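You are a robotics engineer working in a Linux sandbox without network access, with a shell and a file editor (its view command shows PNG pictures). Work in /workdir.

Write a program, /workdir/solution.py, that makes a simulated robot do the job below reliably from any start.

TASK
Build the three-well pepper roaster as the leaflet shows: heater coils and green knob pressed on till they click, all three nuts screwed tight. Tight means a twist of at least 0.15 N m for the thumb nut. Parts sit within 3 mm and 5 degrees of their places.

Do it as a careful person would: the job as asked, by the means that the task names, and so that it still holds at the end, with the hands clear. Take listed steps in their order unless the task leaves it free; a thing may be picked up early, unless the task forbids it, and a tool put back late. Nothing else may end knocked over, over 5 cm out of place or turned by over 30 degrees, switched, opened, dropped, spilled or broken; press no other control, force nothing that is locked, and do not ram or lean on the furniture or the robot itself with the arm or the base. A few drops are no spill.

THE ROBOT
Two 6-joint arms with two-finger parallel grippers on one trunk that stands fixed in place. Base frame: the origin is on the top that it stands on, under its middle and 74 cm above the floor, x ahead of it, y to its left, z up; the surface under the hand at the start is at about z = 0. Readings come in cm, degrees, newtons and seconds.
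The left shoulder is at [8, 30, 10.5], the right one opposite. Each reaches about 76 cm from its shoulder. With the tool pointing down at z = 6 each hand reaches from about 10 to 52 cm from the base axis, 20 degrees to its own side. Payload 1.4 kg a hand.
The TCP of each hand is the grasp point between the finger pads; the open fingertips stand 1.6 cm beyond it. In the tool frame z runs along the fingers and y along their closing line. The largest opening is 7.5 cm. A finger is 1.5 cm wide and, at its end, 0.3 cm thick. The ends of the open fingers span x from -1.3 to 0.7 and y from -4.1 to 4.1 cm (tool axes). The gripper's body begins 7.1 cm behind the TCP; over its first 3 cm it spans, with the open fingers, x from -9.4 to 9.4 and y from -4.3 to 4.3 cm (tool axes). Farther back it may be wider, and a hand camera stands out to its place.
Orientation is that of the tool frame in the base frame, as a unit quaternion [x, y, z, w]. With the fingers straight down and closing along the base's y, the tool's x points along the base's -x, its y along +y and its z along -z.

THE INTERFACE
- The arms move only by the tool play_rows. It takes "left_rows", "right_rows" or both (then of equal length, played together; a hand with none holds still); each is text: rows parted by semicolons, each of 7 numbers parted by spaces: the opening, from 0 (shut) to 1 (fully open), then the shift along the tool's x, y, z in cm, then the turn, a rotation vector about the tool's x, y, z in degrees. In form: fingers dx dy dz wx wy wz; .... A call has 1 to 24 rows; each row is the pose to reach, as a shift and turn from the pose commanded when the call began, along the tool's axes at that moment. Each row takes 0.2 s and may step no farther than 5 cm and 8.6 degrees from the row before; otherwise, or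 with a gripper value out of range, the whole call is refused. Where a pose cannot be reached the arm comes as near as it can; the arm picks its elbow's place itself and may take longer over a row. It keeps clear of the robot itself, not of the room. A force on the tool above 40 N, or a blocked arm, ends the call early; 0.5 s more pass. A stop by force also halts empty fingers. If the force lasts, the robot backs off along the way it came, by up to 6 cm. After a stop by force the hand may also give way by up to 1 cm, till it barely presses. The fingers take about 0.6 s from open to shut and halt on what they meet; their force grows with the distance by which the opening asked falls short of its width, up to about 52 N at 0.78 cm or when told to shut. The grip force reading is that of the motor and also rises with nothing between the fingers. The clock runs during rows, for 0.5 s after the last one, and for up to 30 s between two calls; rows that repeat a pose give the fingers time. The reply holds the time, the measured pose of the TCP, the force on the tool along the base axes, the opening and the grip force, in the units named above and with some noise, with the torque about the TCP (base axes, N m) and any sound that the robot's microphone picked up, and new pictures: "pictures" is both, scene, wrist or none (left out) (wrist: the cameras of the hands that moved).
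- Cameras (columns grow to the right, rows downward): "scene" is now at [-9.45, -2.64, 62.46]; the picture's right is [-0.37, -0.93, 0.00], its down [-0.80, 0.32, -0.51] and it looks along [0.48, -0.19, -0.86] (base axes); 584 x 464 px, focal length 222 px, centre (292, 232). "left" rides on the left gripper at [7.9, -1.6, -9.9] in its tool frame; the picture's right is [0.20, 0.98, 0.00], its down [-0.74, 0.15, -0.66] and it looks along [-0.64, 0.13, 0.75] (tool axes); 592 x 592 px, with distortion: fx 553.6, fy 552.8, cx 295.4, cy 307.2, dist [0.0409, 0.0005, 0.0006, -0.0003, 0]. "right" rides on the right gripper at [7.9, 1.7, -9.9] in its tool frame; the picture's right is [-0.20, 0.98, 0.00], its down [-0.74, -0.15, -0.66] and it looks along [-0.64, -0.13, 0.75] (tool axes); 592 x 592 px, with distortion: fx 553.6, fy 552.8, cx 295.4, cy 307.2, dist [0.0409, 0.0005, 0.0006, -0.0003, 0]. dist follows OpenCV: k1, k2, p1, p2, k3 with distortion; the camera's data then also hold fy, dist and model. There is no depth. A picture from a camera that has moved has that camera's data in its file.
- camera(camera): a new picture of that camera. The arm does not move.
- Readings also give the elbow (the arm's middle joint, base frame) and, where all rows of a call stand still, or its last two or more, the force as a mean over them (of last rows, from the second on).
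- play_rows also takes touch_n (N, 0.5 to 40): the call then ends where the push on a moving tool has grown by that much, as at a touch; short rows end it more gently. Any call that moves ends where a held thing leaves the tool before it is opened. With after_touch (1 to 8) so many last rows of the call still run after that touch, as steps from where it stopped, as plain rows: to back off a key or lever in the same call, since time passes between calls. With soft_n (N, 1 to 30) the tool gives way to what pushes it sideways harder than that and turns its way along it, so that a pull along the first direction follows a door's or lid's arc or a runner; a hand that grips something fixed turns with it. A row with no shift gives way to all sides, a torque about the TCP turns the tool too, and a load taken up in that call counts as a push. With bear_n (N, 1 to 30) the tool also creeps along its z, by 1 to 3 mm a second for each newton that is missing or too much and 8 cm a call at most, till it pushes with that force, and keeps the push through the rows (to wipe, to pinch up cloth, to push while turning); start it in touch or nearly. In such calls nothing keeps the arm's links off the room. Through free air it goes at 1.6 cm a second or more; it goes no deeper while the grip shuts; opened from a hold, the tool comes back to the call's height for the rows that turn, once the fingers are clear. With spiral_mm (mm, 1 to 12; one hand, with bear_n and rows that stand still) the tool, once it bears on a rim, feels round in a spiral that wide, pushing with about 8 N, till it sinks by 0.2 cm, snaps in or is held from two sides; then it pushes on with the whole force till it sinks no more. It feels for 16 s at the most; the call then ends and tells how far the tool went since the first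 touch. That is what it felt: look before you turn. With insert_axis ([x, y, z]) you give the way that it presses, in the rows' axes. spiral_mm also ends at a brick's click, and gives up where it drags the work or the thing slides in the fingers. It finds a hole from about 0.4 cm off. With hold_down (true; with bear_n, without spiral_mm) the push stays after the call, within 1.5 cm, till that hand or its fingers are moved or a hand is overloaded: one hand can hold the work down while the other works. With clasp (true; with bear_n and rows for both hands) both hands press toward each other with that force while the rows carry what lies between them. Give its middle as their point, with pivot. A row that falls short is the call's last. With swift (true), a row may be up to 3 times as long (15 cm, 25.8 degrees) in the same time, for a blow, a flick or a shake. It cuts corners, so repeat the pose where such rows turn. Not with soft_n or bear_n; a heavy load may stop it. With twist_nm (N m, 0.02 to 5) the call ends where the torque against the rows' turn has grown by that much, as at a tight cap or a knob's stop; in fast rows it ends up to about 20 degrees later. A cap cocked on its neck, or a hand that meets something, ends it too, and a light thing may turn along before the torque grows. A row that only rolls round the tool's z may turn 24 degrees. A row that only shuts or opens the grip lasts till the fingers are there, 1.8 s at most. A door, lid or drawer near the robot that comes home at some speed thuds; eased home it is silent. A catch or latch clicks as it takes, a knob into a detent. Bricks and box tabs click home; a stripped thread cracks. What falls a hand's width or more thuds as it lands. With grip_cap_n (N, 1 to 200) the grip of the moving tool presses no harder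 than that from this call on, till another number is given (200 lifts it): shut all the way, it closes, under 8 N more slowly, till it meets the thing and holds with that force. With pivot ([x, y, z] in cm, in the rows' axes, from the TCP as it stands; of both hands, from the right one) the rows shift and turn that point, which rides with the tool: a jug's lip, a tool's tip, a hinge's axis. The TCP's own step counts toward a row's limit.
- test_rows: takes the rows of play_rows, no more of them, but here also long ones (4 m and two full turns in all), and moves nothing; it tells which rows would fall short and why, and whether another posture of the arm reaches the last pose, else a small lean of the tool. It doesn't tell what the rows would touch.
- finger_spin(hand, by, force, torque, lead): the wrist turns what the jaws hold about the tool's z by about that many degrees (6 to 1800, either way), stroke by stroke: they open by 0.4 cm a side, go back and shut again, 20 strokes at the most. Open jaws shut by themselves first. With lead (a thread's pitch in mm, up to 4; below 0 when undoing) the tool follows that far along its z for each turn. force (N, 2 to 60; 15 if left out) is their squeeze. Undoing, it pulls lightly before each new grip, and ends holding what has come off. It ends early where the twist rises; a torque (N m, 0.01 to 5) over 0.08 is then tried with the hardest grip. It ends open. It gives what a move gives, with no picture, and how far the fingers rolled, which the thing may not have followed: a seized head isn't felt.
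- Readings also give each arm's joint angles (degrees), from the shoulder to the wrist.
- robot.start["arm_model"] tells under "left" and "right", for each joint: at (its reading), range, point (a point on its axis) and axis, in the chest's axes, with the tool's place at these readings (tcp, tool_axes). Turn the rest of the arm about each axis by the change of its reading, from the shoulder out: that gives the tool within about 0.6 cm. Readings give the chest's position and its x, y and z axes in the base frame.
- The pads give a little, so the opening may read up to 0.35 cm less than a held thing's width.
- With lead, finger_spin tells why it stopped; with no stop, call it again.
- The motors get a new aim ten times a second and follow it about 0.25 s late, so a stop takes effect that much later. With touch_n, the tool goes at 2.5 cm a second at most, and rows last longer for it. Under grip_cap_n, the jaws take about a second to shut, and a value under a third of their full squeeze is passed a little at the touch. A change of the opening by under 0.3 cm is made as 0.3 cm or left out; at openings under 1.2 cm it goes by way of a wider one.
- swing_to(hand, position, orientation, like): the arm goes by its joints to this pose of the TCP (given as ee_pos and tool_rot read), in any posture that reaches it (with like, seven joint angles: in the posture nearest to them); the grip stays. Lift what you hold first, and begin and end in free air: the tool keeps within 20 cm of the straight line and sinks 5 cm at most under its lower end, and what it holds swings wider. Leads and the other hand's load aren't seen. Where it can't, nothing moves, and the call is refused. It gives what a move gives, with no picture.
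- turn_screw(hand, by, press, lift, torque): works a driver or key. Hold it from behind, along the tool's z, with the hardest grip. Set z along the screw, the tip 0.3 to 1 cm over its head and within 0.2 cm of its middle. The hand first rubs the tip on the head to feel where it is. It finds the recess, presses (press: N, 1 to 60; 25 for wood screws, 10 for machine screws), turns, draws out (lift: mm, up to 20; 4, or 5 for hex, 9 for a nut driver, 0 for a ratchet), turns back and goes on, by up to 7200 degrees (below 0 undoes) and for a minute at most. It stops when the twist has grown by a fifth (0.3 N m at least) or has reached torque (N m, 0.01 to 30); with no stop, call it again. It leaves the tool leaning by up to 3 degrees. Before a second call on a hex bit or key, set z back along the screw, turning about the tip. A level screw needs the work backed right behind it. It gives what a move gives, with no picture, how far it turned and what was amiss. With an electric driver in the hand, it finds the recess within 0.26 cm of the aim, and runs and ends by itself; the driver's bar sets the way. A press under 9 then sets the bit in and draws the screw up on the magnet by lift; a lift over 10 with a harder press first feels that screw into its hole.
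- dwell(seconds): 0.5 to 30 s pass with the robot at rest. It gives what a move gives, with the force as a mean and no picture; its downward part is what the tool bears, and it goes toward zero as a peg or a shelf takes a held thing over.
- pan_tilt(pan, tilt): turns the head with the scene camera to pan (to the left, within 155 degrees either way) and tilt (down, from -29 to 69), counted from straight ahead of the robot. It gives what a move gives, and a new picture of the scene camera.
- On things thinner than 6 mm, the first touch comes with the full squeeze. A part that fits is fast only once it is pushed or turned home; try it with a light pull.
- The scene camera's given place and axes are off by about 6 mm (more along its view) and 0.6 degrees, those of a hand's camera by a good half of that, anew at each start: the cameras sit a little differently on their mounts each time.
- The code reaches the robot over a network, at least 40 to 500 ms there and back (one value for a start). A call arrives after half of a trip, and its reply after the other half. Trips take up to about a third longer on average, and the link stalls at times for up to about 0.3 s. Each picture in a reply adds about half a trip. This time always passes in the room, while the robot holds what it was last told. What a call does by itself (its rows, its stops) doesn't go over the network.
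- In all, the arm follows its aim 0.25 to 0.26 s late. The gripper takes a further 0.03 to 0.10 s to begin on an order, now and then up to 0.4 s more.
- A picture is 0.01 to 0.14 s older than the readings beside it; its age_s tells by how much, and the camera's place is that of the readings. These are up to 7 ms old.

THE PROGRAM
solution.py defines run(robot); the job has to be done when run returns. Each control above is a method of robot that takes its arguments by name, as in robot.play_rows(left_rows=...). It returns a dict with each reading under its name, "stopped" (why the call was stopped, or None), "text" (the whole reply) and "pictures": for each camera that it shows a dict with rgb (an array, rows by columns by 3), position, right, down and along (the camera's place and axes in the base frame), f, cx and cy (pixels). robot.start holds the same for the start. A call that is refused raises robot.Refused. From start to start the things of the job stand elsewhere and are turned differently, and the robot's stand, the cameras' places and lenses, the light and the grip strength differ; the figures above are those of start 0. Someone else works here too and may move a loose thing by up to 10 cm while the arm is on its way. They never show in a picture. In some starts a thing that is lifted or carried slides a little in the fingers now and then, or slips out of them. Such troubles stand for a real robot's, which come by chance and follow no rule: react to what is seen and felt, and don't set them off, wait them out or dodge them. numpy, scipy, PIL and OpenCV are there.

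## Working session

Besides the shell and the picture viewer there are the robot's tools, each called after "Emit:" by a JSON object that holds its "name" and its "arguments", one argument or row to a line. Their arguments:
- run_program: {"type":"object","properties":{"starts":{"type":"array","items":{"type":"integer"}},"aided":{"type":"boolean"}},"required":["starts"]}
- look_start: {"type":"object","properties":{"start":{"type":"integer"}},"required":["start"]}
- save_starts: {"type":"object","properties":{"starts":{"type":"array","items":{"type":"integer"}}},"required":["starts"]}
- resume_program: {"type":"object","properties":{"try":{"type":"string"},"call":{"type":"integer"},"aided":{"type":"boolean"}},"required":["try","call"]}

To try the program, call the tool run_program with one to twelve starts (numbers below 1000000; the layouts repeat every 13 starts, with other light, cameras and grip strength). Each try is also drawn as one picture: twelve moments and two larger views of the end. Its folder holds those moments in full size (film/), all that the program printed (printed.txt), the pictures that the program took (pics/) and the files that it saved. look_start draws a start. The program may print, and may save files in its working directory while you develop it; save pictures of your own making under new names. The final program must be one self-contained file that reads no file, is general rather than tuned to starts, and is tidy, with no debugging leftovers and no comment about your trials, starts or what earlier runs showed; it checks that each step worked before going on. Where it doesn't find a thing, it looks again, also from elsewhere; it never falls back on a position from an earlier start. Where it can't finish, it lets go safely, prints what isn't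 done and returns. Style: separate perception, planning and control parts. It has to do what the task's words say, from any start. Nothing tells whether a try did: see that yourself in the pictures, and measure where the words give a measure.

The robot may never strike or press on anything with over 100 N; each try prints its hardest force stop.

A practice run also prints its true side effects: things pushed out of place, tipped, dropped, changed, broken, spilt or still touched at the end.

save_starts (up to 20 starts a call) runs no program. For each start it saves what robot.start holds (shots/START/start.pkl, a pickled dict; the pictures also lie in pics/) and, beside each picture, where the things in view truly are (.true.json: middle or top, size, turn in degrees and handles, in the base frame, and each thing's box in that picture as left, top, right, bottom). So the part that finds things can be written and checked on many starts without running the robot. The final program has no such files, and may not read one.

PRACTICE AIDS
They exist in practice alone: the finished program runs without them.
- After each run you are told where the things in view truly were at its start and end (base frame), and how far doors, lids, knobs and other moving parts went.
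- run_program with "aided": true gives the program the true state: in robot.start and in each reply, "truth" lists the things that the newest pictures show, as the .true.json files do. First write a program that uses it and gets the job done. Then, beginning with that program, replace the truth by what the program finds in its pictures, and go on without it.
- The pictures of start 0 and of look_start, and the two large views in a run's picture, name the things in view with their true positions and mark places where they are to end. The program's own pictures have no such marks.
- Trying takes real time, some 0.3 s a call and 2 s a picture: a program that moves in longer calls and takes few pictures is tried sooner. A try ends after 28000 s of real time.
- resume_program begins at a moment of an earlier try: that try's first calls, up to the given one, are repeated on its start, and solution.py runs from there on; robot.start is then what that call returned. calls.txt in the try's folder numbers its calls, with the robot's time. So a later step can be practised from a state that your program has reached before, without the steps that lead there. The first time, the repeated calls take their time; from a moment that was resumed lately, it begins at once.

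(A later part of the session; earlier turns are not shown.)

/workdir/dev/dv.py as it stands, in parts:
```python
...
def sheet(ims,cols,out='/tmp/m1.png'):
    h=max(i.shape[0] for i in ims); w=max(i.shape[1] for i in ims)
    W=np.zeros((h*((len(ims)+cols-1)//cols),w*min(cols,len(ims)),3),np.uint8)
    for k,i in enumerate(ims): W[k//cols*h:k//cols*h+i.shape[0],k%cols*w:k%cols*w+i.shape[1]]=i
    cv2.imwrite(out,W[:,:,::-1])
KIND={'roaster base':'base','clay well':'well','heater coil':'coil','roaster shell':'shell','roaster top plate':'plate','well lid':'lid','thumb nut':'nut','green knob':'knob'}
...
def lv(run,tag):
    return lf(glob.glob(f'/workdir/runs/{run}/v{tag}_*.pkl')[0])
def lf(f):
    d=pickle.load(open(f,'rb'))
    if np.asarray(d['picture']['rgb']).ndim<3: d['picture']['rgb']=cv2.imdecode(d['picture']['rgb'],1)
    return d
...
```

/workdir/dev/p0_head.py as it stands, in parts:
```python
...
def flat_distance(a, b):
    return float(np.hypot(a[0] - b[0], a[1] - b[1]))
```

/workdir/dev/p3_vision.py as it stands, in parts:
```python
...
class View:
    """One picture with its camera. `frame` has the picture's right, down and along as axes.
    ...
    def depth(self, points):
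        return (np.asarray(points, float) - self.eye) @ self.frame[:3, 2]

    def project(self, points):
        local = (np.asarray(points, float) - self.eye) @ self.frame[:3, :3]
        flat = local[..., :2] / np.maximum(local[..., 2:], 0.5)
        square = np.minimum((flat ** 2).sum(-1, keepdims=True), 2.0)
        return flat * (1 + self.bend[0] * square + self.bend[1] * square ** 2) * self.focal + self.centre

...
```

```bash
cd /workdir/dev && cat p8_job.py
```

```text
# ======================================================================================
# The job: looking for the parts
# ======================================================================================
SAFE_HEIGHT, MOST_LOOKS = 24.0, 12


class Scout:
    """Moves the cameras about till the parts are known."""

    def __init__(self, rig):
        self.rig, self.world = rig, rig.world

    def take_in(self, view):
        """Checks all the known parts that a view shows, and searches it for the others."""
        self.world.find_all(view, self.world.built())
        self.world.check_loose(view)
        for kind in COUNTS:
            self.world.search(view, kind)
        if len(self.world.built()) == 1:
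            self.world.orient_base(view)
        self.world.take_bounds()
        self.world.note_searched(view)

    def look_at(self, side, target, distance, elevations=(50, 65, 85)):
        """The view of a point from a hand's camera, or None if the arm cannot get there."""
        arm, floor = self.rig.use(side), max([0.0] + [part.body.height for part in self.world.missing()])
        space = arm.space(floor)
        choices = chain(space.viewpoints(target, distance, elevations), space.viewpoints(target, 0.75 * distance, (45, 60, 75)))
        for joints in islice(choices, 3):
            try:
                arm.travel(joints, WIDEST, floor)
            except Trouble:
                continue
            return arm.view()
        return None

    def overlook(self, swing=None):
        """The scene camera's view with the arms drawn in."""
        for arm in self.rig.arms.values():
            arm.park(swing)
        return self.rig.view("scene")

    def search(self):
        """Looks for whatever is missing: from above, with the arms one way and the other, then from close by."""
        for swing in (None, 20.0):
            if self.world.missing():
                self.take_in(self.overlook(swing))
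        for count in range(MOST_LOOKS):
            spot = self.world.likeliest_spot(self.world.missing()[0]) if self.world.missing() else None
            if spot is None:
                break
            for side in sorted(SHOULDER, key=lambda side: abs(flat_distance(SHOULDER[side], spot) - 28)):
                view = self.look_at(side, spot, 40.0, (60, 75, 88) if count % 2 else (75, 88))
                if view is not None:
                    self.take_in(view)
                    break

    def measure_base(self):
        """Both hands see the base from close by, which also tells how each arm is off its readings."""
        for side in SHOULDER:
            view = self.look_at(side, self.world.base.place + 6 * UP, 34.0)
            if view is not None:
                self.take_in(view)

    def survey(self):
        for arm in self.rig.arms.values():
            self.rig.view(arm.side, self.rig.robot.start)
            arm.withdraw(30.0)
        for _ in range(2):
            self.search()
            if self.world.base.known:
                return self.measure_base()
            self.world.unsearched[:] = 1.0
        raise Trouble("the base is not to be found")

    def follow_base(self):
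        """Finds the base again after it has been moved, by the largest thing on it."""
        view, base = self.overlook(), self.world.base
        outer = max(self.world.built(), key=lambda part: self.world.edges_in_view(view, part))
        base.loosen(spread_of((5, 5, 0), (0, 0, 8)))
        self.world.find(view, outer, (0,))
        self.world.find_all(view, self.world.built())

    def refresh(self, kind):
        """Makes sure that the picture of the table is up to date before a part of this kind is fetched."""
        self.take_in(self.rig.view("scene"))
        if self.world.missing():
            self.search()
        if self.world.missing(kind):
            self.world.unsearched[:] = 1.0


# ======================================================================================
# The job: taking a part and fitting it
# ======================================================================================
NUDGES = [(0, 0, 0), (0, 0, 0), (0.16, 0, 0), (-0.16, 0, 0), (0, 0.16, 0), (0, -0.16, 0)]
PRESSES, LIGHT_PULL = (8, 15, 22, 28, 33, 37, 52), 4.5
RUNNING_GRIP, TIGHT, STIFFENING, WRIST_FRICTION = 20, 0.25, 0.09, 0.15


class BaseMoved(Trouble):
    """The base is not where it was."""


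def holds(arm, kind):
    return abs(arm.hand.gap + 0.1 - GRIPS[kind].width) < min(0.45, 0.5 * GRIPS[kind].width)


class Fitter:
    def __init__(self, rig):
        self.rig, self.world, self.base = rig, rig.world, rig.world.base

    def look(self, arm, part):
        """Finds a part with the hand's camera. At the base, all that is built tells where the hand is."""
        view = arm.view()
        if part.carrier is None:
            seen = self.world.is_there(view, part)
            if seen and self.world.check_loose(view, without=[part]):
                raise Trouble(f"something beside the {part.kind} has been moved")
            return seen
        fits = self.world.find_all(view, [other for other in self.world.built() if other is not part])
        if fits and max(fit.share for fit in fits.values()) < 0.2:
            raise BaseMoved("the base is not where it was")
        return self.world.find(view, part, least_share=0.35).good

    def height(self, part, goal):
        """How far a part is above a pose on the base."""
        return part.place[2] - (self.base.frame @ goal)[2, 3]

    def tool_for(self, part, goal, lift=0.0):
        """Where the tool has to be for the held part to be this far above a pose on the base."""
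        return shifted(self.base.frame @ goal, lift * UP) @ inverse(part.relative)

    @staticmethod
    def check_hold(arm, kind):
        if not holds(arm, kind):
            raise Trouble(f"the fingers do not hold the {kind}")

    def keep_sight(self, arm, part):
        if not self.look(arm, part):
            self.world.lose(part)
            raise Trouble(f"the {part.kind} is not where it was")

    def pick(self, arm, part, plan):
        grip, lift, hold = GRIPS[part.kind], clearing_lift(part.kind), plan.hold
        within = np.clip(0.3 * (grip.opening - grip.width), 0.1, 0.2)
        arm.go_above(part.frame @ hold, (lift + 3, lift + 1.5, lift), grip.opening)
        for count in range(4):
            self.keep_sight(arm, part)
            if count and arm.miss(shifted(part.frame @ hold, (lift - 0.4) * UP)) < 1.3 * within:
                break
            arm.settle(shifted(part.frame @ hold, (lift - 0.4) * UP), within)
        arm.ease(part.frame @ hold, 0.4)
        self.keep_sight(arm, part)
        if arm.miss(part.frame @ hold) > 0.25 and arm.hand.frame[2, 3] < (part.frame @ hold)[2, 3] + 0.5:
            arm.settle(part.frame @ hold, 0.2, tries=2)
        if arm.miss(part.frame @ hold) > 0.45:
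            raise Trouble(f"the fingers do not get round the {part.kind}")
        relative = inverse(arm.hand.frame) @ part.frame
        arm.grip(0.0)
        self.check_hold(arm, part.kind)
        squared = pose(rotation=aligning(relative[:3, 2], unit(relative[:3, 2] * (1, 0, 1)))) @ relative
        squared[1, 3] = np.sign(relative[1, 3]) * grip.aside
        part.ride(arm.hand, squared)
        arm.load = part
        arm.rise(2.5)
        self.check_hold(arm, part.kind)
        self.world.find(arm.view(), part, least_share=0.35)

    def bring(self, arm):
        """Carries the held part over its seat. Gives the pose on the base that it is to take."""
        part, top = arm.load, GRIPS[arm.load.kind].gates[0] + HOVER
        stance = seat_stance(Space(self.world, arm.side, None, [part]), part.kind, self.base.frame @ pose(part.seat),
                             inverse(part.relative), least_gap=-0.3)
        if stance is None:
            raise Trouble(f"the {arm.side} arm cannot set the {part.kind} down")
        goal = pose(part.seat, about_z(stance.yaw))
        arm.go_above(self.tool_for(part, goal), top + np.array([5.0 if part.kind == "knob" else 2.5, 1.5, 0.5, 0.0]))
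        self.check_hold(arm, part.kind)
        part.loosen(part.play)
        self.look(arm, part)
        arm.settle(self.tool_for(part, goal, top), 0.15, tries=2)
        self.look(arm, part)
        return goal

    def align(self, arm, goal, lift):
        """Holds the part exactly over a pose, as checked in a picture."""
        for _ in range(3):
            arm.settle(self.tool_for(arm.load, goal, lift), 0.06)
            self.look(arm, arm.load)
            if arm.miss(self.tool_for(arm.load, goal, lift)) < 0.09:
                break

    def sink(self, arm, goal, gate, bottom):
        """Lowers the part through a gate in short stages. Tells whether it followed."""
        part, first = arm.load, max(gate - 0.8, bottom)
        for level in np.linspace(first, bottom, 1 + int(np.ceil((first - bottom) / 2.5))):
            tool = self.tool_for(part, goal, level)
            arm.ease(tool, 0.15 if level == first else 0.45, CALMING[3::2])
            if self.height(part, goal) > level + 0.35 and GRIPS[part.kind].coax:
                arm.push(tool, part.place, np.r_[np.full(16, GRIPS[part.kind].coax), np.zeros(5)], 1.1)
            if self.height(part, goal) > level + 0.35:
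                return False
        return True

    def lower(self, arm, goal):
        """Threads the held part through its gates. Where it hangs, it is lifted and tried again a little aside."""
        grip = GRIPS[arm.load.kind]
        for gate, bottom in zip(grip.gates, [gate + 0.5 for gate in grip.gates[1:]] + [grip.rest - 0.1]):
            for nudge in NUDGES:
                self.align(arm, shifted(goal, nudge), gate + 0.35)
                if self.sink(arm, shifted(goal, nudge), gate, bottom):
                    break
                arm.rise(max(gate + 0.6 - self.height(arm.load, goal), 0.3))
                arm.load.loosen(arm.load.play)
                self.base.loosen(0.3 * self.base.play)
                self.look(arm, arm.load)
            else:
                raise Trouble(f"the {arm.load.kind} does not go in")

    def press(self, arm, goal):
        """Pushes the held part home, harder and harder till it clicks. Without a click, a light pull tells."""
        part, before = arm.load, 0.0
        tool = shifted(arm.hand.frame, -max(self.height(part, goal), 0.0) * UP)
        for force in PRESSES:
            if "snap" in str(arm.sounds):
                break
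            stopped = arm.push(tool, part.place, np.r_[np.linspace(before, force, 4)[1:], force], 0.5)
            before = 0.0 if stopped else force
        arm.push(tool, part.place, np.linspace(before, 0, 5))
        if "snap" not in str(arm.sounds):
            pressed = self.height(part, goal)
            arm.push(tool, part.place, np.full(12, -LIGHT_PULL), 1.0)
            if self.height(part, goal) > pressed + 0.2 or pressed > 0.3:
                raise Trouble(f"the {part.kind} did not click")
            arm.push(tool, part.place, np.zeros(3))

    @staticmethod
    def let_go(arm, kind):
        arm.load = None
        arm.grip(GRIPS[kind].release)
        arm.rise(clearing_lift(kind))

    def sits_right(self, arm, part):
        """Looks whether a part that has been let go rests on its seat."""
        part.loosen(spread_of((0, 0, 0.1), 0))
        seen = self.look(arm, part)
        off = part.relative[:3, 3] - part.seat
        return seen and off[2] < GRIPS[part.kind].rest + 0.25 and np.hypot(*off[:2]) < 0.3 and lean(part.relative) < 4

    def fit(self, arm):
        """Puts the held part in its place and checks that it sits there."""
        part, pressed = arm.load, arm.load.kind in PRESSED
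        goal = self.bring(arm)
        arm.sounds = []
        self.lower(arm, goal)
        if pressed:
            self.press(arm, goal)
        part.sit_on(self.base, goal if pressed else shifted(goal, 0.93 * GRIPS[part.kind].rest * UP))
        part.seated = part.fast = pressed
        self.let_go(arm, part.kind)
        self.base.loosen(0.2 * self.base.play)
        if not (self.sits_right(arm, part) or pressed):
            arm.withdraw(arm.hand.frame[2, 3] + 4)
            if not self.sits_right(arm, part):
                raise Trouble(f"the {part.kind} does not sit right")
        part.seated, part.fast = True, part.kind != "nut"

    def put_down(self, arm):
        """Stands the held part on a free spot of the table."""
        part, space = arm.load, Space(self.world, arm.side, None, [arm.load])
        for spot in free_spots(self.world, part):
            stance = best_stance(space, spot, inverse(part.relative), (5, 0, 2.5), GRIPS[part.kind].release, range(0, 360, 6), 1.0)
            if stance:
                frame = spot @ pose(rotation=about_z(stance.yaw))
                arm.go_above(frame @ inverse(part.relative), (5, 3))
                self.world.find(arm.view(), part, least_share=0.35)
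                arm.settle(shifted(frame, 1.5 * UP) @ inverse(part.relative), 0.2)
                arm.ease(shifted(frame, -0.35 * UP) @ inverse(part.relative), 0.2)
                part.stand_at(part.frame, 0.5)
                return self.let_go(arm, part.kind)
        raise Trouble(f"there is no room to put the {part.kind} down")

    def screw(self, nut):
        """Turns a nut that sits on its rod, stroke by stroke, till it is tight."""
        opening, goal = GRIPS["nut"].opening, pose(nut.seat)
        side, grasp, first, last = plan_turning([Space(self.world, side, None, [nut], alone=True) for side in SHOULDER],
                                                self.base.frame @ goal)
        arm, yaw, free_twists = self.rig.use(side), (first + last) / 2, []

        def tool(angle):
            return self.base.frame @ goal @ pose(max(self.height(nut, goal), NUT_GRIP_LIFT) * UP, about_z(angle)) @ grasp

        def stroke(start, end, gap, **options):
            count = 1 + int(abs(end - start) / 7.5)
            shares = np.r_[0.0, 0.4, np.arange(1, count), count - 0.4, count] / count
            arm.sweep([tool(start + share * (end - start)) for share in shares], gap, 0.0 if gap else 1.5, nut.place, **options)
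            return end

        arm.go_above(tool(yaw), (3.5, 2.5, 1.8), opening)
        self.look(arm, nut)
        arm.settle(tool(yaw), 0.12, tries=3)
        for count in range(int(3600 / (first - last))):
            stroke(yaw, first, opening)
            if count % 3 == 0:
                self.look(arm, nut)
            arm.grip(0.0)
            self.check_hold(arm, "nut")
            yaw = stroke(first, first - 20, 0.0)
            free_twists.append(min(arm.twist, WRIST_FRICTION))
            twists = [arm.twist - np.median(free_twists)]
            while max(twists[-3:]) > STIFFENING and max(twists) < TIGHT and yaw - 7 > last:
                yaw = stroke(yaw, yaw - 7, 0.0)
                twists.append(arm.twist - np.median(free_twists))
            log('    stroke',count,'%.0f'%(first-last),'free %.2f'%np.median(free_twists),np.array(twists),'h %.2f'%self.height(nut,goal))
            if max(twists) >= TIGHT and self.height(nut, goal) < 0.2:
                nut.sit_on(self.base, goal)
                nut.fast = True
                return self.let_go(arm, "nut")
            yaw = stroke(yaw, last, 0.0, grip_cap_n=RUNNING_GRIP)
            nut.local = shifted(nut.local, -np.clip(self.height(nut, goal), 0.0, (first - last) / 360 * THREAD_PITCH) * UP)
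            nut.loosen(spread_of((0, 0, 0.03), 0))
            arm.grip(opening)
        raise Trouble("the nut did not get tight")


# ======================================================================================
# The job: the leaflet's steps
# ======================================================================================
STEPS = ("coil", "well", "shell", "plate", "nut", "lid", "knob")
MOST_SETBACKS = 8


class Job:
    def __init__(self, robot):
        self.rig = Rig(robot)
        self.world, self.arms = self.rig.world, self.rig.arms
        self.scout, self.fitter = Scout(self.rig), Fitter(self.rig)
        self.tries_in_hand = 0

    def undone(self, kind):
        return [part for part in self.world.parts if part.kind == kind and not part.fast]

    def fetch(self, kind):
        """Picks up the next part of a kind. One that no arm can bring to its seat is first stood nearer by."""
        self.scout.refresh(kind)
        part, seat, direct = next_transfer(self.world, kind)
        plan = direct or next(filter(None, (plan_transfer(self.world, part, spot)
                                            for spot in free_spots(self.world, part)[:4])), None)
        if plan is None:
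            raise Trouble(f"no arm can take the {kind}")
        part.seat, self.tries_in_hand = seat, 0 if direct else 2
        part.failed_grasps.append((plan.side, plan.pitch))
        self.fitter.pick(self.rig.use(plan.side), part, plan)

    def advance(self, kind):
        """Does the next thing toward having all parts of a kind in place."""
        busy = [arm for arm in self.arms.values() if arm.load is not None]
        on_rods = [part for part in self.undone(kind) if part.seated]
        if busy and self.tries_in_hand < 2:
            self.tries_in_hand += 1
            self.fitter.fit(busy[0])
        elif busy:
            self.fitter.put_down(busy[0])
        elif on_rods:
            self.fitter.screw(on_rods[0])
        else:
            self.fetch(kind)

    def recover(self, kind, trouble):
        """Takes stock of what the hands hold, and draws them clear of the work."""
        for arm in self.arms.values():
            if arm.load is not None and not holds(arm, kind):
                self.world.lose(arm.load)
                arm.load = None
            if arm.load is None and arm.opening < GRIPS[kind].release:
                arm.grip(GRIPS[kind].opening)
            arm.withdraw(SAFE_HEIGHT + (0.0 if arm.load is None else GRIPS[kind].tip - 4))
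        if isinstance(trouble, BaseMoved):
            self.scout.follow_base()

    def step(self, kind):
        """One of the leaflet's steps, taken up again after each setback."""
        setbacks, trouble = 0, None
        for _ in range(3 * (COUNTS[kind] + MOST_SETBACKS)):
            try:
                if trouble is not None:
                    self.recover(kind, trouble)
                if not self.undone(kind):
                    return
                trouble = None
                self.advance(kind)
            except (Trouble, self.rig.robot.Refused) as error:
                setbacks, trouble = setbacks + 1, error
                print(f"Setback: {error}.")
                if setbacks > MOST_SETBACKS:
                    break
        raise Trouble(f"the step with the {kind} cannot be finished")

    def build(self):
        self.scout.survey()
        for kind in STEPS:
            self.step(kind)

    def wind_up(self):
        """Puts down what is still held, and takes the hands clear."""
        for arm in self.arms.values():
            try:
                if arm.load is not None:
                    self.fitter.put_down(arm)
                arm.withdraw(SAFE_HEIGHT)
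                arm.park()
            except (Trouble, self.rig.robot.Refused) as error:
                print(f"The {arm.side} hand could not be taken clear: {error}.")

    def report(self):
        left = [f"{len(self.undone(kind))} {kind}(s)" for kind in STEPS if self.undone(kind)]
        print("Not fitted: " + ", ".join(left) + "." if left else "The roaster is built.")


def run(robot):
    job = Job(robot)
    try:
        job.build()
    except (Trouble, robot.Refused) as error:
        print(f"Stopped: {error}.")
    job.wind_up()
    job.report()
```

```bash
cd /workdir/dev && cat dbg.py x5.py t4.py dv.py mk.sh ed.py
```

```text
import pickle,time,json,os,sys,traceback,types
np.set_printoptions(precision=2,suppress=True,linewidth=220)
_src=open('/workdir/dev/dv.py').read()
exec(_src[_src.index('def loadp'):_src.index('#END')])
LOG=open('log.txt','w')
def log(*a): print(*a,file=LOG,flush=True)
def say(*a): print(*a); log(*a)
class Spy:
    def __init__(s,robot,n=0): s.r=robot; s.n=n; s.start=robot.start; s.Refused=robot.Refused; s.last=robot.start; s.truth=robot.start.get('truth'); s.t=robot.start['time_s']
    def __getattr__(s,k):
        if k.startswith('__'): raise AttributeError(k)
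        f=getattr(s.r,k)
        def g(**kw):
            r=f(**kw); s.n+=1; s.last=r; s.t=r.get('time_s',s.t)
            if r.get('pictures') and r.get('truth'): s.truth=r['truth']
            ex=[l for l in r['text'].split('\n') if 'out of reach' in l or not l.startswith(('left','right','chest','head','time','truth','picture','stops so far'))]
            if ex and k!='camera': (log if ex==['heard: snap'] else say)('  [%d t=%.0f] %s'%(s.n,s.t,' | '.join(ex)[:300]))
            return r
        return g
JOB=[None]
def wrap(cls,name,after=None,before=None):
    old=getattr(cls,name)
    def f(self,*a,**k):
        b=before(self,*a,**k) if before else None
        r=old(self,*a,**k)
        if after: after(self,r,b,*a,**k)
        return r
    setattr(cls,name,f)
def N(): return JOB[0].rig.robot.n
def _view(self,v,b,name,reply=None):
    r=self.robot; v.tag='%03d_%s'%(r.n,name)
    p={k:x for k,x in (reply or r.last)['pictures'][name].items()}; p['rgb']=cv2.imencode('.png',np.asarray(p['rgb']))[1]
    cov=self.world.belief.cov; pickle.dump(dict(name=name,world=self.world,truth=r.truth,picture=p),open('v%s.pkl'%v.tag,'wb'))
wrap(Rig,'view',_view)
wrap(World,'find',lambda s,f,b,v,p,*a,**k: log('     %s %s %.2f/%d%s'%(getattr(v,'tag',''),p.kind,f.share,f.count,'' if f.good else '!'),f.twist))
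wrap(Arm,'ease',lambda s,g,b,tool,*a,**k: log('    [%d] ease %s'%(N(),s.side),'miss %.2f'%s.miss(tool),s.hand.true_joints-g,'F',s.force))
wrap(Arm,'push',lambda s,g,b,tool,pt,fs,*a,**k: log('    [%d] push %.0f'%(N(),fs[-1]),s.force,(s.hand.frame-tool)[:3,3],s.sounds))
PLAYS=[]
wrap(Arm,'play',lambda s,r,b,aims,*a,**k: PLAYS.append((N(),s.side,s.load and s.load.kind,np.array(aims[-3:]),s.hand.joints,s.force,s.twist,s.hand.gap,r[s.side+'_grasp_force'])))
def _sink(s,ok,b,arm,goal,gate,bottom): (log if ok else say)('   [%d] sink %s gate %.1f'%(N(),arm.load.kind,gate),ok,'from',b[0][:3],'to',rel(JOB[0],arm.load,goal),b[1])
wrap(Fitter,'sink',_sink,lambda s,arm,goal,gate,bottom:(rel(JOB[0],arm.load,goal),true_rel(JOB[0],arm.load)))
wrap(Fitter,'pick',lambda s,r,b,arm,part,plan: log('  [%d] picked gap %.2f'%(N(),arm.hand.gap),motion_twist(part.relative@plan.hold,ORIGIN)),
   lambda s,arm,part,plan: log('[%d t=%.0f] pick'%(N(),s.rig.robot.t),part.kind,part.place[:2],plan.side,'pitch %.0f'%plan.pitch,'yaw %.0f roll %.0f'%(bearing(part.frame[:3,:3]@plan.hold[:3,1])-90,np.degrees(plan.hold[2,1])),'merit %.1f %.1f'%(plan.taking,plan.merit)))
wrap(Fitter,'fit',lambda s,r,p,arm: (log('  [%d] fitted'%N(),p.relative[:3,3]-p.seat,'lean %.1f'%lean(p.relative),true_rel(JOB[0],p)),save(JOB[0],p.kind+str(N()))),lambda s,arm: arm.load)
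wrap(Fitter,'screw',lambda s,r,b,p: save(JOB[0],'tight'+str(N())))
wrap(World,'lose',None,lambda s,p: say('  [%d] lose'%N(),p.kind,p.place))
wrap(Job,'recover',None,lambda s,k,t: (say('  [%d t=%.0f] recover'%(N(),s.rig.robot.t),k,[(a.hand.gap,a.hand.frame[:3,3].round(1).tolist()) for a in s.arms.values() if a.hand.frame[2,3]<27 or a.load]),log(t),save(s,'trouble%d'%N())))
wrap(Scout,'survey',lambda s,r,b: (audit(JOB[0]),save(JOB[0],'survey')))
wrap(Scout,'look_at',lambda s,r,b,side,t,*a,**k: log('  [%d] look_at'%N(),side,t,r is not None,[p.kind for p in s.world.missing()]))
def audit(job):
    W=job.world; ts=things(job); o=''
    for t in ts:
        F=truth_frame(t); k=KIND[t['name']]
        if not any(p.known and p.kind==k and flat_distance(p.place,F[:3,3])<3 for p in W.parts): o+=' UNMATCHED %s %s'%(k,F[:2,3])
    (say if o or W.missing() else log)('  survey t=%.0f missing'%job.rig.robot.t,[p.kind for p in W.missing()],o)
def rel(job,part,goal):
    D=inverse(job.world.base.frame@goal)@part.frame
    return np.r_[goal[:3,:3]@D[:3,3],goal[:3,:3]@turn_vector(D[:3,:3])]
def things(job):
    t=job.rig.robot.truth
    return [x for x in (t['things'] if isinstance(t,dict) else t or []) if x['name'] in KIND]
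def true_rel(job,part):
    ts=things(job); c=[t for t in ts if KIND[t['name']]==part.kind]
    if not c: return ''
    t=min(c,key=lambda t:flat_distance(t['centre'],part.place)); return 'TRUE %s %s tilt %s'%(t['centre'][:2],t['foot_top_z'],t['tilt'])
def save(job,name):
    r=job.rig.robot; job.rig.robot=None; pickle.dump((job,r.n,r.truth),open('ck_%s.pkl'%name,'wb')); job.rig.robot=r; log('CHECKPOINT',name,'call',r.n,'t',r.t); pickle.dump(PLAYS,open('plays.pkl','wb'))
def load(robot,path):
    import glob
    job,n,tr_=pickle.load(open(glob.glob('/workdir/runs/'+path)[0],'rb')); job.rig.robot=Spy(robot,n); job.rig.robot.truth=tr_; JOB[0]=job; return job
def fresh(robot):
    JOB[0]=Job(Spy(robot)); return JOB[0]
def fill(job):
    W=job.world; ts=things(job)
    for p in W.parts:
        if p.known and p.carrier is None and ts and not any(KIND[t['name']]==p.kind and flat_distance(p.place,truth_frame(t)[:3,3])<3 for t in ts): say('  not in truth',p.kind,p.place[:2])
    for t in ts:
        F=truth_frame(t); k=KIND[t['name']]; ps=[p for p in W.parts if p.kind==k]
        if k=='base' and W.base.known and abs(wrapped(bearing(W.base.frame[:3,0])-bearing(F[:3,0])))>20: W.base.known=False
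        if not any(p.known and flat_distance(p.place,F[:3,3])<3 for p in ps):
            fr=[p for p in ps if not p.known]
            (log if fr else say)('  filled' if fr else '  WRONG',k,F[:2,3])
            if fr: fr[0].stand_at(F,0.5)
    W.take_bounds()
_m=types.ModuleType('solmod'); sys.modules['solmod']=_m
for _k,_v in list(globals().items()):
    if isinstance(_v,type) and _k in ('Belief','Mounted','Hand','Part','World','Arm','Rig','Job','Grip','Body','Solid','Plan','Stance','Scout','Fitter','Trouble','BaseMoved'): _v.__module__='solmod'; setattr(_m,_k,_v)

def guarded(f):
    try: f()
    except (Trouble,JOB[0].rig.robot.Refused) as e: say('STOPPED',N(),e)
    except Exception: t=traceback.format_exc(); log(t); print('CRASH',N(),t[-350:]); save(JOB[0],'crash')
def conclude(job):
    guarded(job.wind_up); job.report(); job.rig.view('scene'); say('end call %d t=%.0f cpu=%.0f'%(N(),job.rig.robot.t,time.process_time())); save(job,'end')
def run(robot):
    job=fresh(robot); guarded(job.build); conclude(job)
from dv import *
def truthworld(st):
    r=pickle.load(open(f'/workdir/shots/{st}/start.pkl','rb')); W=world_of(r); seen=[]
    for f in glob.glob(f'/workdir/shots/{st}/pics/*.true.json'):
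        d=json.load(open(f)); d=d['things'] if isinstance(d,dict) else d
        for t in d:
            if t['name'] in KIND:
                F=truth_frame(t); ps=[p for p in W.parts if p.kind==KIND[t['name']]]
                if not any(p.known and flat_distance(p.place,F[:3,3])<1 for p in ps): [p for p in ps if not p.known][0].stand_at(F,0.1)
    for s,h in W.hands.items(): h.read(np.r_[ASIDE[s],PARKED[1:]],np.zeros(6),7.5)
    W.take_bounds(); return W
if __name__=='__main__':
  for st in map(int,sys.argv[1:]):
    W=truthworld(st); o=f'{st} base {W.base.place[:2]}: '; t0=time.time()
    for kind in ('coil','well','shell','plate','nut','lid','knob'):
        ps=[p for p in W.parts if p.kind==kind and p.known]; o+='\n  '+kind
        for p,s in zip(ps,SEATS[kind]):
            pl=plan_transfer(W,p,W.base.frame@pose(s))
            o+=' | NONE %s'%p.place[:2] if pl is None else ' | %s p%.0f %.1f/%.1f'%(pl.side[0],pl.pitch,pl.taking,pl.merit)
            p.mount(W.base,pose(s),spread_of(0,0))
    print(o.replace('\n  ',' ## '),'%.0fs'%(time.time()-t0))
import sys,json,copy,pickle,time,glob,os
for _f in sorted(glob.glob('/workdir/dev/p[0-9]_*.py')): exec(compile(open(_f).read(),_f,'exec'))
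np.set_printoptions(precision=2,suppress=True,linewidth=200)
def loadp(f):
    d=json.load(open(f+'.json')); d['rgb']=cv2.imread(f+'.png')[:,:,::-1]; return d
def draw(v,outs,sc=1,rot=True,text=''):
    im=cv2.resize(np.clip(v.rgb,0,255).astype(np.uint8),None,fx=sc,fy=sc,interpolation=cv2.INTER_CUBIC).copy()
    h=cv2.resize(v.hidden.astype(np.uint8),im.shape[1::-1],interpolation=cv2.INTER_NEAREST)
    im[(h>0)&(cv2.erode(h,np.ones((3,3)))==0)]=(255,0,255)
    for o in outs:
        if not len(o): continue
        off,w=o.search(3)
        for p,a,b in zip(o.pixels,off,w):
            c=(0,255,0) if b>0.2 and abs(a)<1 else (255,255,0) if b>0.2 else (255,0,0)
            q=((p+0.5)*sc-0.5).round().astype(int); cv2.rectangle(im,tuple(q),tuple(q+(1 if sc>1 else 0)),c,-1)
    im=np.ascontiguousarray(im[::-1,::-1]) if rot and im.shape[0]==im.shape[1] else im
    cv2.putText(im,text,(4,14),0,0.45,(255,255,0),1)
    return im
def drawall(W,v,sc=1,text='',sp=4):
    return draw(v,[body_outline(v,p.body,W.bodies([p]),sp) for p in W.parts if p.known],sc,text=text)
def sheet(ims,cols,out='/tmp/m1.png'):
    h=max(i.shape[0] for i in ims); w=max(i.shape[1] for i in ims)
    W=np.zeros((h*((len(ims)+cols-1)//cols),w*min(cols,len(ims)),3),np.uint8)
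    for k,i in enumerate(ims): W[k//cols*h:k//cols*h+i.shape[0],k%cols*w:k%cols*w+i.shape[1]]=i
    cv2.imwrite(out,W[:,:,::-1])
KIND={'roaster base':'base','clay well':'well','heater coil':'coil','roaster shell':'shell','roaster top plate':'plate','well lid':'lid','thumb nut':'nut','green knob':'knob'}
def read_pose(r,s): return pose(r[s+'_ee_pos'],Rotation.from_quat(r[s+'_tool_rot']).as_matrix())
def world_of(r):
    W=World()
    for s,h in W.hands.items(): h.read(joints_for(s,read_pose(r,s)),np.zeros(6),r[s+'_finger_gap'])
    return W
def truth_frame(t):
    T=pose([*t['centre'][:2],t['foot_top_z'][0]],about_z(t['yaw']+90))
    return T@pose([2.1,0,0]) if t['name']=='roaster base' else T
#END
sys.modules.setdefault('solmod',sys.modules[__name__])
def lv(run,tag):
    return lf(glob.glob(f'/workdir/runs/{run}/v{tag}_*.pkl')[0])
def lf(f):
    d=pickle.load(open(f,'rb'))
    if np.asarray(d['picture']['rgb']).ndim<3: d['picture']['rgb']=cv2.imdecode(d['picture']['rgb'],1)
    return d
def crop(run,tag,x,y,w,s=480):
    im=np.ascontiguousarray(np.asarray(lv(run,tag)['picture']['rgb'])[::-1,::-1]); return (255*(cv2.resize(im[y:y+w,x:x+w],(s,s),interpolation=cv2.INTER_CUBIC)/255.)**.75).astype(np.uint8)
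def ck(path):
    return pickle.load(open(glob.glob('/workdir/runs/'+path)[0],'rb'))[0]
def redraw(run,tag,sc=1):
    d=lv(run,tag); W=d['world']; v=W.view(d['name'],d['picture']); W.mask_robot(v)
    for p in W.parts:
        if p.known and v.covers(p.body): W.find(v,p)
    return drawall(W,v,sc,tag)
#!/bin/bash
cd /workdir/dev; cat p[0-9]_*.py dbg.py "$@" > ../solution.py; python -m py_compile ../solution.py
def sub(f,a,b):
    s=open(f).read(); assert s.count(a)==1,(f,a,s.count(a)); open(f,'w').write(s.replace(a,b))
def between(f,a,b,new):
    s=open(f).read(); i=s.index(a); j=s.index(b,i+1) if b else len(s); open(f,'w').write(s[:i]+new+s[j:])
```

```bash
cd /workdir/dev && cat sl.py sr.py sp.py; (timeout 550 python t4.py 0 1 2 4 6 > /tmp/t4a.txt 2>&1 &) ; timeout 550 python t4.py 7 8 9 10 11 12 > /tmp/t4b.txt 2>&1; sleep 5; cat /tmp/t4a.txt /tmp/t4b.txt
```

```text
from dv import *
# show fits: args run:tag:kind[:x,y]
ims=[]
for a in sys.argv[1:]:
    run,tag,kind,*xy=a.split(':'); d=lv(run,tag); W=d['world']; v=W.view(d['name'],d['picture']); W.mask_robot(v)
    ps=[p for p in W.parts if p.kind==kind and p.known]
    p=min(ps,key=lambda p:flat_distance(p.place,eval(xy[0])) if xy else np.linalg.norm(p.place-v.eye))
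    f=W.find(v,p,least_share=0.0); o=body_outline(v,p.body,W.bodies([p]),4)
    im=draw(v,[o],1,rot=False); c=v.project(carry(p.frame,UP*p.body.height/2)); r=int(np.clip(2.6*max(p.body.radius,p.body.height/2)*v.focal[0]/v.depth(p.place),60,592))
    im=cv2.resize(cv2.getRectSubPix(im,(r,r),tuple(map(float,c))),(330,330),interpolation=cv2.INTER_CUBIC)
    im=np.ascontiguousarray(im if d['name']=='scene' else im[::-1,::-1]); cv2.putText(im,'%s %.2f/%d'%(a[4:],f.share,f.count),(4,14),0,0.45,(255,255,0),1); ims.append(im)
sheet(ims,4)
from dv import *
# raw pictures: run:tag ... (optional size first)
a=sys.argv[1:]; s=int(a.pop(0)) if a[0].isdigit() else 440; ims=[]
for x in a:
    run,tag=x.split(':'); d=lv(run,tag); im=np.asarray(d['picture']['rgb']); im=im if d['name']=='scene' else im[::-1,::-1]
    im=(255*(cv2.resize(np.ascontiguousarray(im),(s*im.shape[1]//im.shape[0],s),interpolation=cv2.INTER_AREA)/255.)**.75).astype(np.uint8); cv2.putText(im,x,(4,14),0,0.45,(255,255,0),1); ims.append(im)
sheet(ims,1350//ims[0].shape[1])
from dv import *
P=pickle.load(open(glob.glob('/workdir/runs/'+sys.argv[1])[0]+'/plays.pkl','rb'))
for n,side,load,aims,j,F,tw,gap,gf in P:
    if int(sys.argv[2])<=n<=int(sys.argv[3]): print(n,side[0],load,'aim',aims[-1].round(0),'off',(j-aims[-1]).round(1),'tcp',tool_pose(side,j)[:3,3].round(1),'F',F.round(0),'tw %.2f gap %.2f'%(tw,gap))
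0 base [ 30.5 -25. ]:  ## coil | r p0 2.6/2.5 | r p7 2.7/2.4 | r p-20 2.4/2.0 ## well | r p28 2.7/1.9 | r p28 2.8/2.0 | r p28 2.4/1.7 ## shell | r p35 2.8/1.2 ## plate | r p21 2.0/1.5 ## nut | r p14 2.7/1.8 ## lid | r p21 2.7/2.2 | r p35 2.5/1.8 | r p21 2.8/2.2 ## knob | r p-28 2.7/1.2 18s
1 base [ 30.5 -15. ]:  ## coil | r p7 2.8/2.5 | r p21 2.7/2.0 | r p35 2.2/0.6 ## well | r p28 2.8/2.0 | l p35 2.8/1.9 | r p50 2.8/1.4 ## shell | r p35 2.8/1.4 ## plate | r p21 2.5/1.6 ## nut | r p21 2.5/1.8 | r p-28 1.8/1.1 | r p14 2.7/1.8 ## lid | r p21 2.8/2.2 | r p21 2.8/2.2 | r p21 2.8/2.2 ## knob | r p-20 2.8/1.4 24s
2 base [ 28.5  -24.67]:  ## coil | r p0 2.6/2.6 | r p14 2.7/2.4 | r p-28 2.5/1.7 ## well | r p28 2.8/1.9 | r p28 2.8/2.0 | r p35 2.6/1.6 ## shell | r p35 2.8/1.1 ## plate | r p21 2.8/1.5 ## nut ## lid | r p21 2.8/2.2 | r p21 2.8/2.2 | r p21 2.8/2.2 ## knob | r p-36 2.4/0.6 14s
4 base [32.1   5.57]:  ## coil | l p14 2.8/2.4 | l p7 2.7/2.4 ## well | l p28 2.8/2.0 | l p28 2.8/1.9 | l p28 2.8/1.8 ## shell | l p42 2.4/1.1 ## plate | r p28 2.3/1.6 ## nut | l p21 2.8/1.8 | l p14 2.8/1.8 | r p21 2.7/1.8 ## lid | l p21 2.7/2.2 | l p21 2.7/2.2 | l p21 2.3/2.0 ## knob | l p-20 2.7/1.4 24s
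6 base [ 30.5 -15. ]:  ## coil | r p7 2.5/2.4 | r p14 2.7/2.3 | l p35 2.7/0.6 ## well | r p28 2.8/2.0 | l p35 2.8/1.9 | r p50 2.6/1.4 ## shell | r p35 2.8/1.4 ## plate | r p21 2.5/1.6 ## nut | r p21 2.5/1.8 | r p21 2.7/1.8 ## lid | r p14 2.5/2.1 | r p21 2.8/2.2 | r p21 2.8/2.2 ## knob | r p-20 2.8/1.4 23s
7 base [ 30.5 -25. ]:  ## coil | r p0 2.7/2.5 | r p7 2.7/2.4 | r p-28 2.2/1.7 ## well | r p28 2.8/1.9 | r p28 2.8/2.0 | r p35 2.7/1.6 ## shell | r p35 2.8/1.2 ## plate | r p21 2.5/1.5 ## nut | r p14 2.7/1.8 ## lid | r p21 2.8/2.2 | r p21 2.8/2.2 | r p21 2.8/2.2 ## knob | r p-28 2.6/1.2 16s
8 base [34.7   5.46]:  ## coil | l p14 2.8/2.3 | l p7 2.8/2.4 | l p14 2.8/1.5 ## well | l p28 2.8/2.0 | l p28 2.8/1.9 | l p28 2.8/1.8 ## shell | l p35 2.8/1.4 ## plate | r p28 2.6/1.5 ## nut | l p21 2.8/1.8 | r p21 2.8/1.8 | l p28 2.7/1.6 ## lid | l p21 2.6/2.2 | l p-28 2.8/1.7 | l p21 2.6/2.2 ## knob | l p-20 2.7/1.4 25s
9 base [ 29.2 -24.7]:  ## coil | r p0 2.7/2.6 | r p7 2.7/2.4 | r p-20 2.3/1.9 ## well | r p28 2.8/1.9 | r p28 2.8/2.0 | r p35 2.1/1.4 ## shell | r p35 2.8/1.1 ## plate | r p21 2.6/1.5 ## nut | r p14 2.7/1.8 ## lid | r p14 2.7/2.2 | r p21 2.8/2.2 | r p21 2.8/2.2 ## knob | r p-36 2.1/0.9 15s
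10 base [ 30.6 -14. ]:  ## coil | r p7 2.8/2.5 | r p21 2.7/2.0 | l p35 2.8/0.7 ## well | r p28 2.8/2.0 | l p35 2.8/1.9 | r p50 2.5/1.4 ## shell | r p35 2.8/1.4 ## plate | r p21 2.5/1.6 ## nut | r p21 2.7/1.8 | r p-36 2.4/1.1 | r p14 2.7/1.8 ## lid | r p21 2.7/2.2 | r p21 2.8/2.2 | r p35 2.5/1.8 ## knob | r p-20 2.7/1.4 25s
11 base [32.4   5.84]:  ## coil | l p14 2.7/2.4 | l p7 2.5/2.4 ## well | l p28 2.7/2.0 | l p28 2.7/1.9 | l p28 2.8/1.8 ## shell | l p35 2.6/1.4 ## plate | r p28 2.5/1.6 ## nut | l p21 2.8/1.8 | r p35 2.4/1.4 | r p21 2.7/1.7 ## lid | l p21 2.7/2.2 | l p21 2.7/2.2 | l p21 2.7/2.2 ## knob | l p-20 2.7/1.4 23s
12 base [ 30.5 -25. ]:  ## coil | r p0 2.7/2.5 | r p7 2.8/2.4 | r p-20 2.4/2.0 ## well | r p28 2.7/1.9 | r p28 2.8/2.0 | r p35 2.6/1.6 ## shell | r p35 2.8/1.2 ## plate | r p21 2.5/1.5 ## nut ## lid | r p14 2.5/2.2 | r p21 2.8/2.2 | r p21 2.7/2.2 ## knob | r p-28 2.7/1.2 15s
```

```bash
cd /workdir/runs; grep -H -i "left the\|leaves\|thud\|slip" 028*/log.txt | cut -c1-220; for s in 9 10 12 2; do ls 028_start$s/v*.pkl | sed 's/.*\/v//; s/.pkl//' | tail -42 | tr '\n' ' ' | sed 's/_right/r/g; s/_left/l/g; s/_scene/s/g'; echo; done
```

```text
028_start10/log.txt:  [201 t=625] stopped in row 7 (right hand): the held thing left the tool; the commanded pose is now the measured one
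028_start10/log.txt:the right arm was stopped in row 7 (right hand): the held thing left the tool; the commanded pose is now the measured one
028_start12/log.txt:  [274 t=790] stopped in row 8 (right hand): the held thing left the tool; the commanded pose is now the measured one
028_start12/log.txt:the right arm was stopped in row 8 (right hand): the held thing left the tool; the commanded pose is now the measured one
028_start4/log.txt:  [560 t=1672] stopped in row 14 (left hand): the held thing left the tool; the commanded pose is now the measured one
028_start4/log.txt:the left arm was stopped in row 14 (left hand): the held thing left the tool; the commanded pose is now the measured one
028_start4/log.txt:  [572 t=1705] stopped in row 6 (left hand): the held thing left the tool; the commanded pose is now the measured one
028_start4/log.txt:the left arm was stopped in row 6 (left hand): the held thing left the tool; the commanded pose is now the measured one
028_start4/log.txt:  [583 t=1735] stopped in row 10 (left hand): the held thing left the tool; the commanded pose is now the measured one
028_start4/log.txt:the left arm was stopped in row 10 (left hand): the held thing left the tool; the commanded pose is now the measured one
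028_start4/log.txt:  [776 t=2211] stopped in row 7 (left hand): the held thing left the tool; the commanded pose is now the measured one
028_start4/log.txt:the left arm was stopped in row 7 (left hand): the held thing left the tool; the commanded pose is now the measured one
028_start4/log.txt:  [794 t=2258] stopped in row 8 (left hand): the held thing left the tool; the commanded pose is now the measured one
028_start4/log.txt:the left arm was stopped in row 8 (left hand): the held thing left the tool; the commanded pose is now the measured one
028_start4/log.txt:  [805 t=2287] stopped in row 7 (left hand): the held thing left the tool; the commanded pose is now the measured one
028_start4/log.txt:the left arm was stopped in row 7 (left hand): the held thing left the tool; the commanded pose is now the measured one
028_start4/log.txt:  [828 t=2346] stopped in row 7 (left hand): the held thing left the tool; the commanded pose is now the measured one
028_start4/log.txt:the left arm was stopped in row 7 (left hand): the held thing left the tool; the commanded pose is now the measured one
028_start4/log.txt:  [840 t=2381] stopped in row 18 (left hand): the held thing left the tool; the commanded pose is now the measured one
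028_start8/log.txt:  [617 t=1723] stopped in row 13 (left hand): the held thing left the tool; the commanded pose is now the measured one
028_start8/log.txt:the left arm was stopped in row 13 (left hand): the held thing left the tool; the commanded pose is now the measured one
028_start9/log.txt:  [198 t=560] heard: thud | stopped in row 10 (right hand): the held thing left the tool; the commanded pose is now the measured one
028_start9/log.txt:the right arm was stopped in row 10 (right hand): the held thing left the tool; the commanded pose is now the measured one
384r 389r 393l 396r 398r 401r 403s 404s 407s 411r 413r 418l 422r 425l 428r 431r 434r 436r 437s 439s 442s 446r 448r 453r 458r 462r 464r 468l 472r 474s 476s 479s 483r 485r 490r 495r 500l 504r 507r 509r 512r 514s 
273r 277r 281r 286l 290l 291s 293s 296s 301r 303r 307r 312r 316l 319l 320s 322s 325s 330r 332r 336r 341l 345r 349l 350s 352s 355s 360r 362r 366r 371l 375r 379l 380s 382s 385s 390r 392r 396r 400l 404r 408l 410s 
435s 437r 439s 441s 444s 447r 449s 450s 451s 452s 453s 456r 458r 460r 463r 466r 468r 471r 476r 479r 483r 502r 521r 540r 559r 578r 589s 591r 593s 595s 598s 602r 605l 608r 610r 613r 616l 619r 621r 623r 625r 628s 
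896r 898s 900s 903s 908r 912r 916r 919r 921r 923s 925s 928s 931r 933r 936r 938s 940s 943s 946r 948r 950r 952s 954s 957s 960r 962r 964r 966r 968s 970s 973s 976r 978r 980s 982s 985s 988r 990r 992r 994s 996s 999s 
```

```bash
cd /workdir/dev; for s in 9 10 12 2; do ls ../runs/028_start$s/v*.pkl | sed 's/.*\/v//; s/.pkl//' | awk -F_ -v a=$(case $s in 9) echo 196;; 10) echo 199;; 12) echo 272;; 2) echo 157;; esac) '$1+0>=a' | head -22 | tr '\n' ' ' | sed 's/_right/r/g; s/_left/l/g; s/_scene/s/g'; echo; done; python - <<'E'
from dv import *
for run,k,P in (('028_start9','well',(35.3,11)),('028_start10','well',(48.8,-0.9)),('028_start12','nut',(11.6,-43.8)),('028_start2','coil',(17.3,-13.9))):
    o=[];T=None
    for f in sorted(glob.glob(f'/workdir/runs/{run}/v*.pkl')):
        n=int(os.path.basename(f)[1:4])
        if n<{'028_start9':198,'028_start10':201,'028_start12':274,'028_start2':159}[run] or n>420: continue
        d=lf(f); v=View(d['picture']); p=np.r_[P,2.0]; px=v.project(p)
        if d['name']!='scene' and v.depth(p)>5 and (abs(px-296)<270).all(): o.append('%d(%.0f)'%(n,np.linalg.norm(p-v.eye)))
        t=d['truth']; t=t['things'] if isinstance(t,dict) else t
        for x in t:
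            if x['name'] in KIND and KIND[x['name']]==k and flat_distance(x['centre'],P)<4: T=x
    print(run,' '.join(o)); print(T)
E
```

```text
197r 200s 202s 205s 209r 213l 217l 221l 223l 228l 231r 233r 238l 243r 246s 247s 250s 254r 256r 261r 266l 269r 
200r 204s 206s 209s 212r 216l 220r 223l 226l 229r 231r 233s 234s 237s 242r 244r 248r 252l 256r 260l 261s 263s 
273r 277s 279s 282s 286r 288r 292r 294r 297r 299r 301r 303r 308r 310r 313r 329r 345r 361r 377r 393r 409r 425r 
1002r 1004r 1007r 1010s 157s 160s 163r 166r 171r 174r 177r 180r 182r 185r 194r 195s 197r 199r 202r 205r 208r 210r 
028_start9 223(41) 315(41) 317(48) 356(43) 362(40) 401(42)
{'name': 'clay well', 'centre': [35.3, 11.0, 3.0], 'size': [6.0, 6.0, 11.2], 'yaw': -161.0, 'tilt': 90, 'foot_top_z': [0.0, 6.0]}
028_start10 223(40) 260(47) 290(50) 319(47) 349(50) 379(50) 408(47)
{'name': 'clay well', 'centre': [48.8, -0.9, 3.0], 'size': [6.0, 6.0, 11.2], 'yaw': 173.0, 'tilt': 90, 'foot_top_z': [0.0, 6.0]}
028_start12 286(25)
{'name': 'thumb nut', 'centre': [11.6, -43.8, 1.2], 'size': [2.3, 2.3, 1.4], 'yaw': -18.0, 'tilt': 90, 'foot_top_z': [-0.3, 2.6]}
028_start2 
{'name': 'heater coil', 'centre': [17.3, -13.9, 3.4], 'size': [7.0, 7.0, 7.4], 'yaw': -125.0, 'tilt': 90, 'foot_top_z': [-0.7, 7.6]}
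```

```bash
cd /workdir/dev; cat > /tmp/c1.py <<'E'
import sys; sys.path.insert(0,'/workdir/dev')
from dv import *
ims=[]
for run,tags,P,r in (('028_start9',(200,223,315,317,356,362),(35.3,11,3),9),('028_start10',(204,223,260),(48.8,-0.9,3),9),('028_start12',(277,286),(11.6,-43.8,1.1),4),('028_start2',(195,),(17.3,-13.9,3.5),9)):
    for t in tags:
        d=lv(run,'%03d'%t); v=View(d['picture']); c=v.project(P); R=int(2*r*v.focal[0]/v.depth(P))
        im=cv2.resize(cv2.getRectSubPix(np.ascontiguousarray(d['picture']['rgb']),(R,R),tuple(map(float,c))),(300,300),interpolation=cv2.INTER_CUBIC)
        im=np.ascontiguousarray(im if d['name']=='scene' else im[::-1,::-1]); im=(255*(im/255.)**.75).astype(np.uint8); cv2.putText(im,'%s %d %s'%(run[4:],t,d['name']),(4,14),0,0.45,(255,255,0),1); ims.append(im)
sheet(ims,4)
E
python /tmp/c1.py
```

```text
(no output)
```

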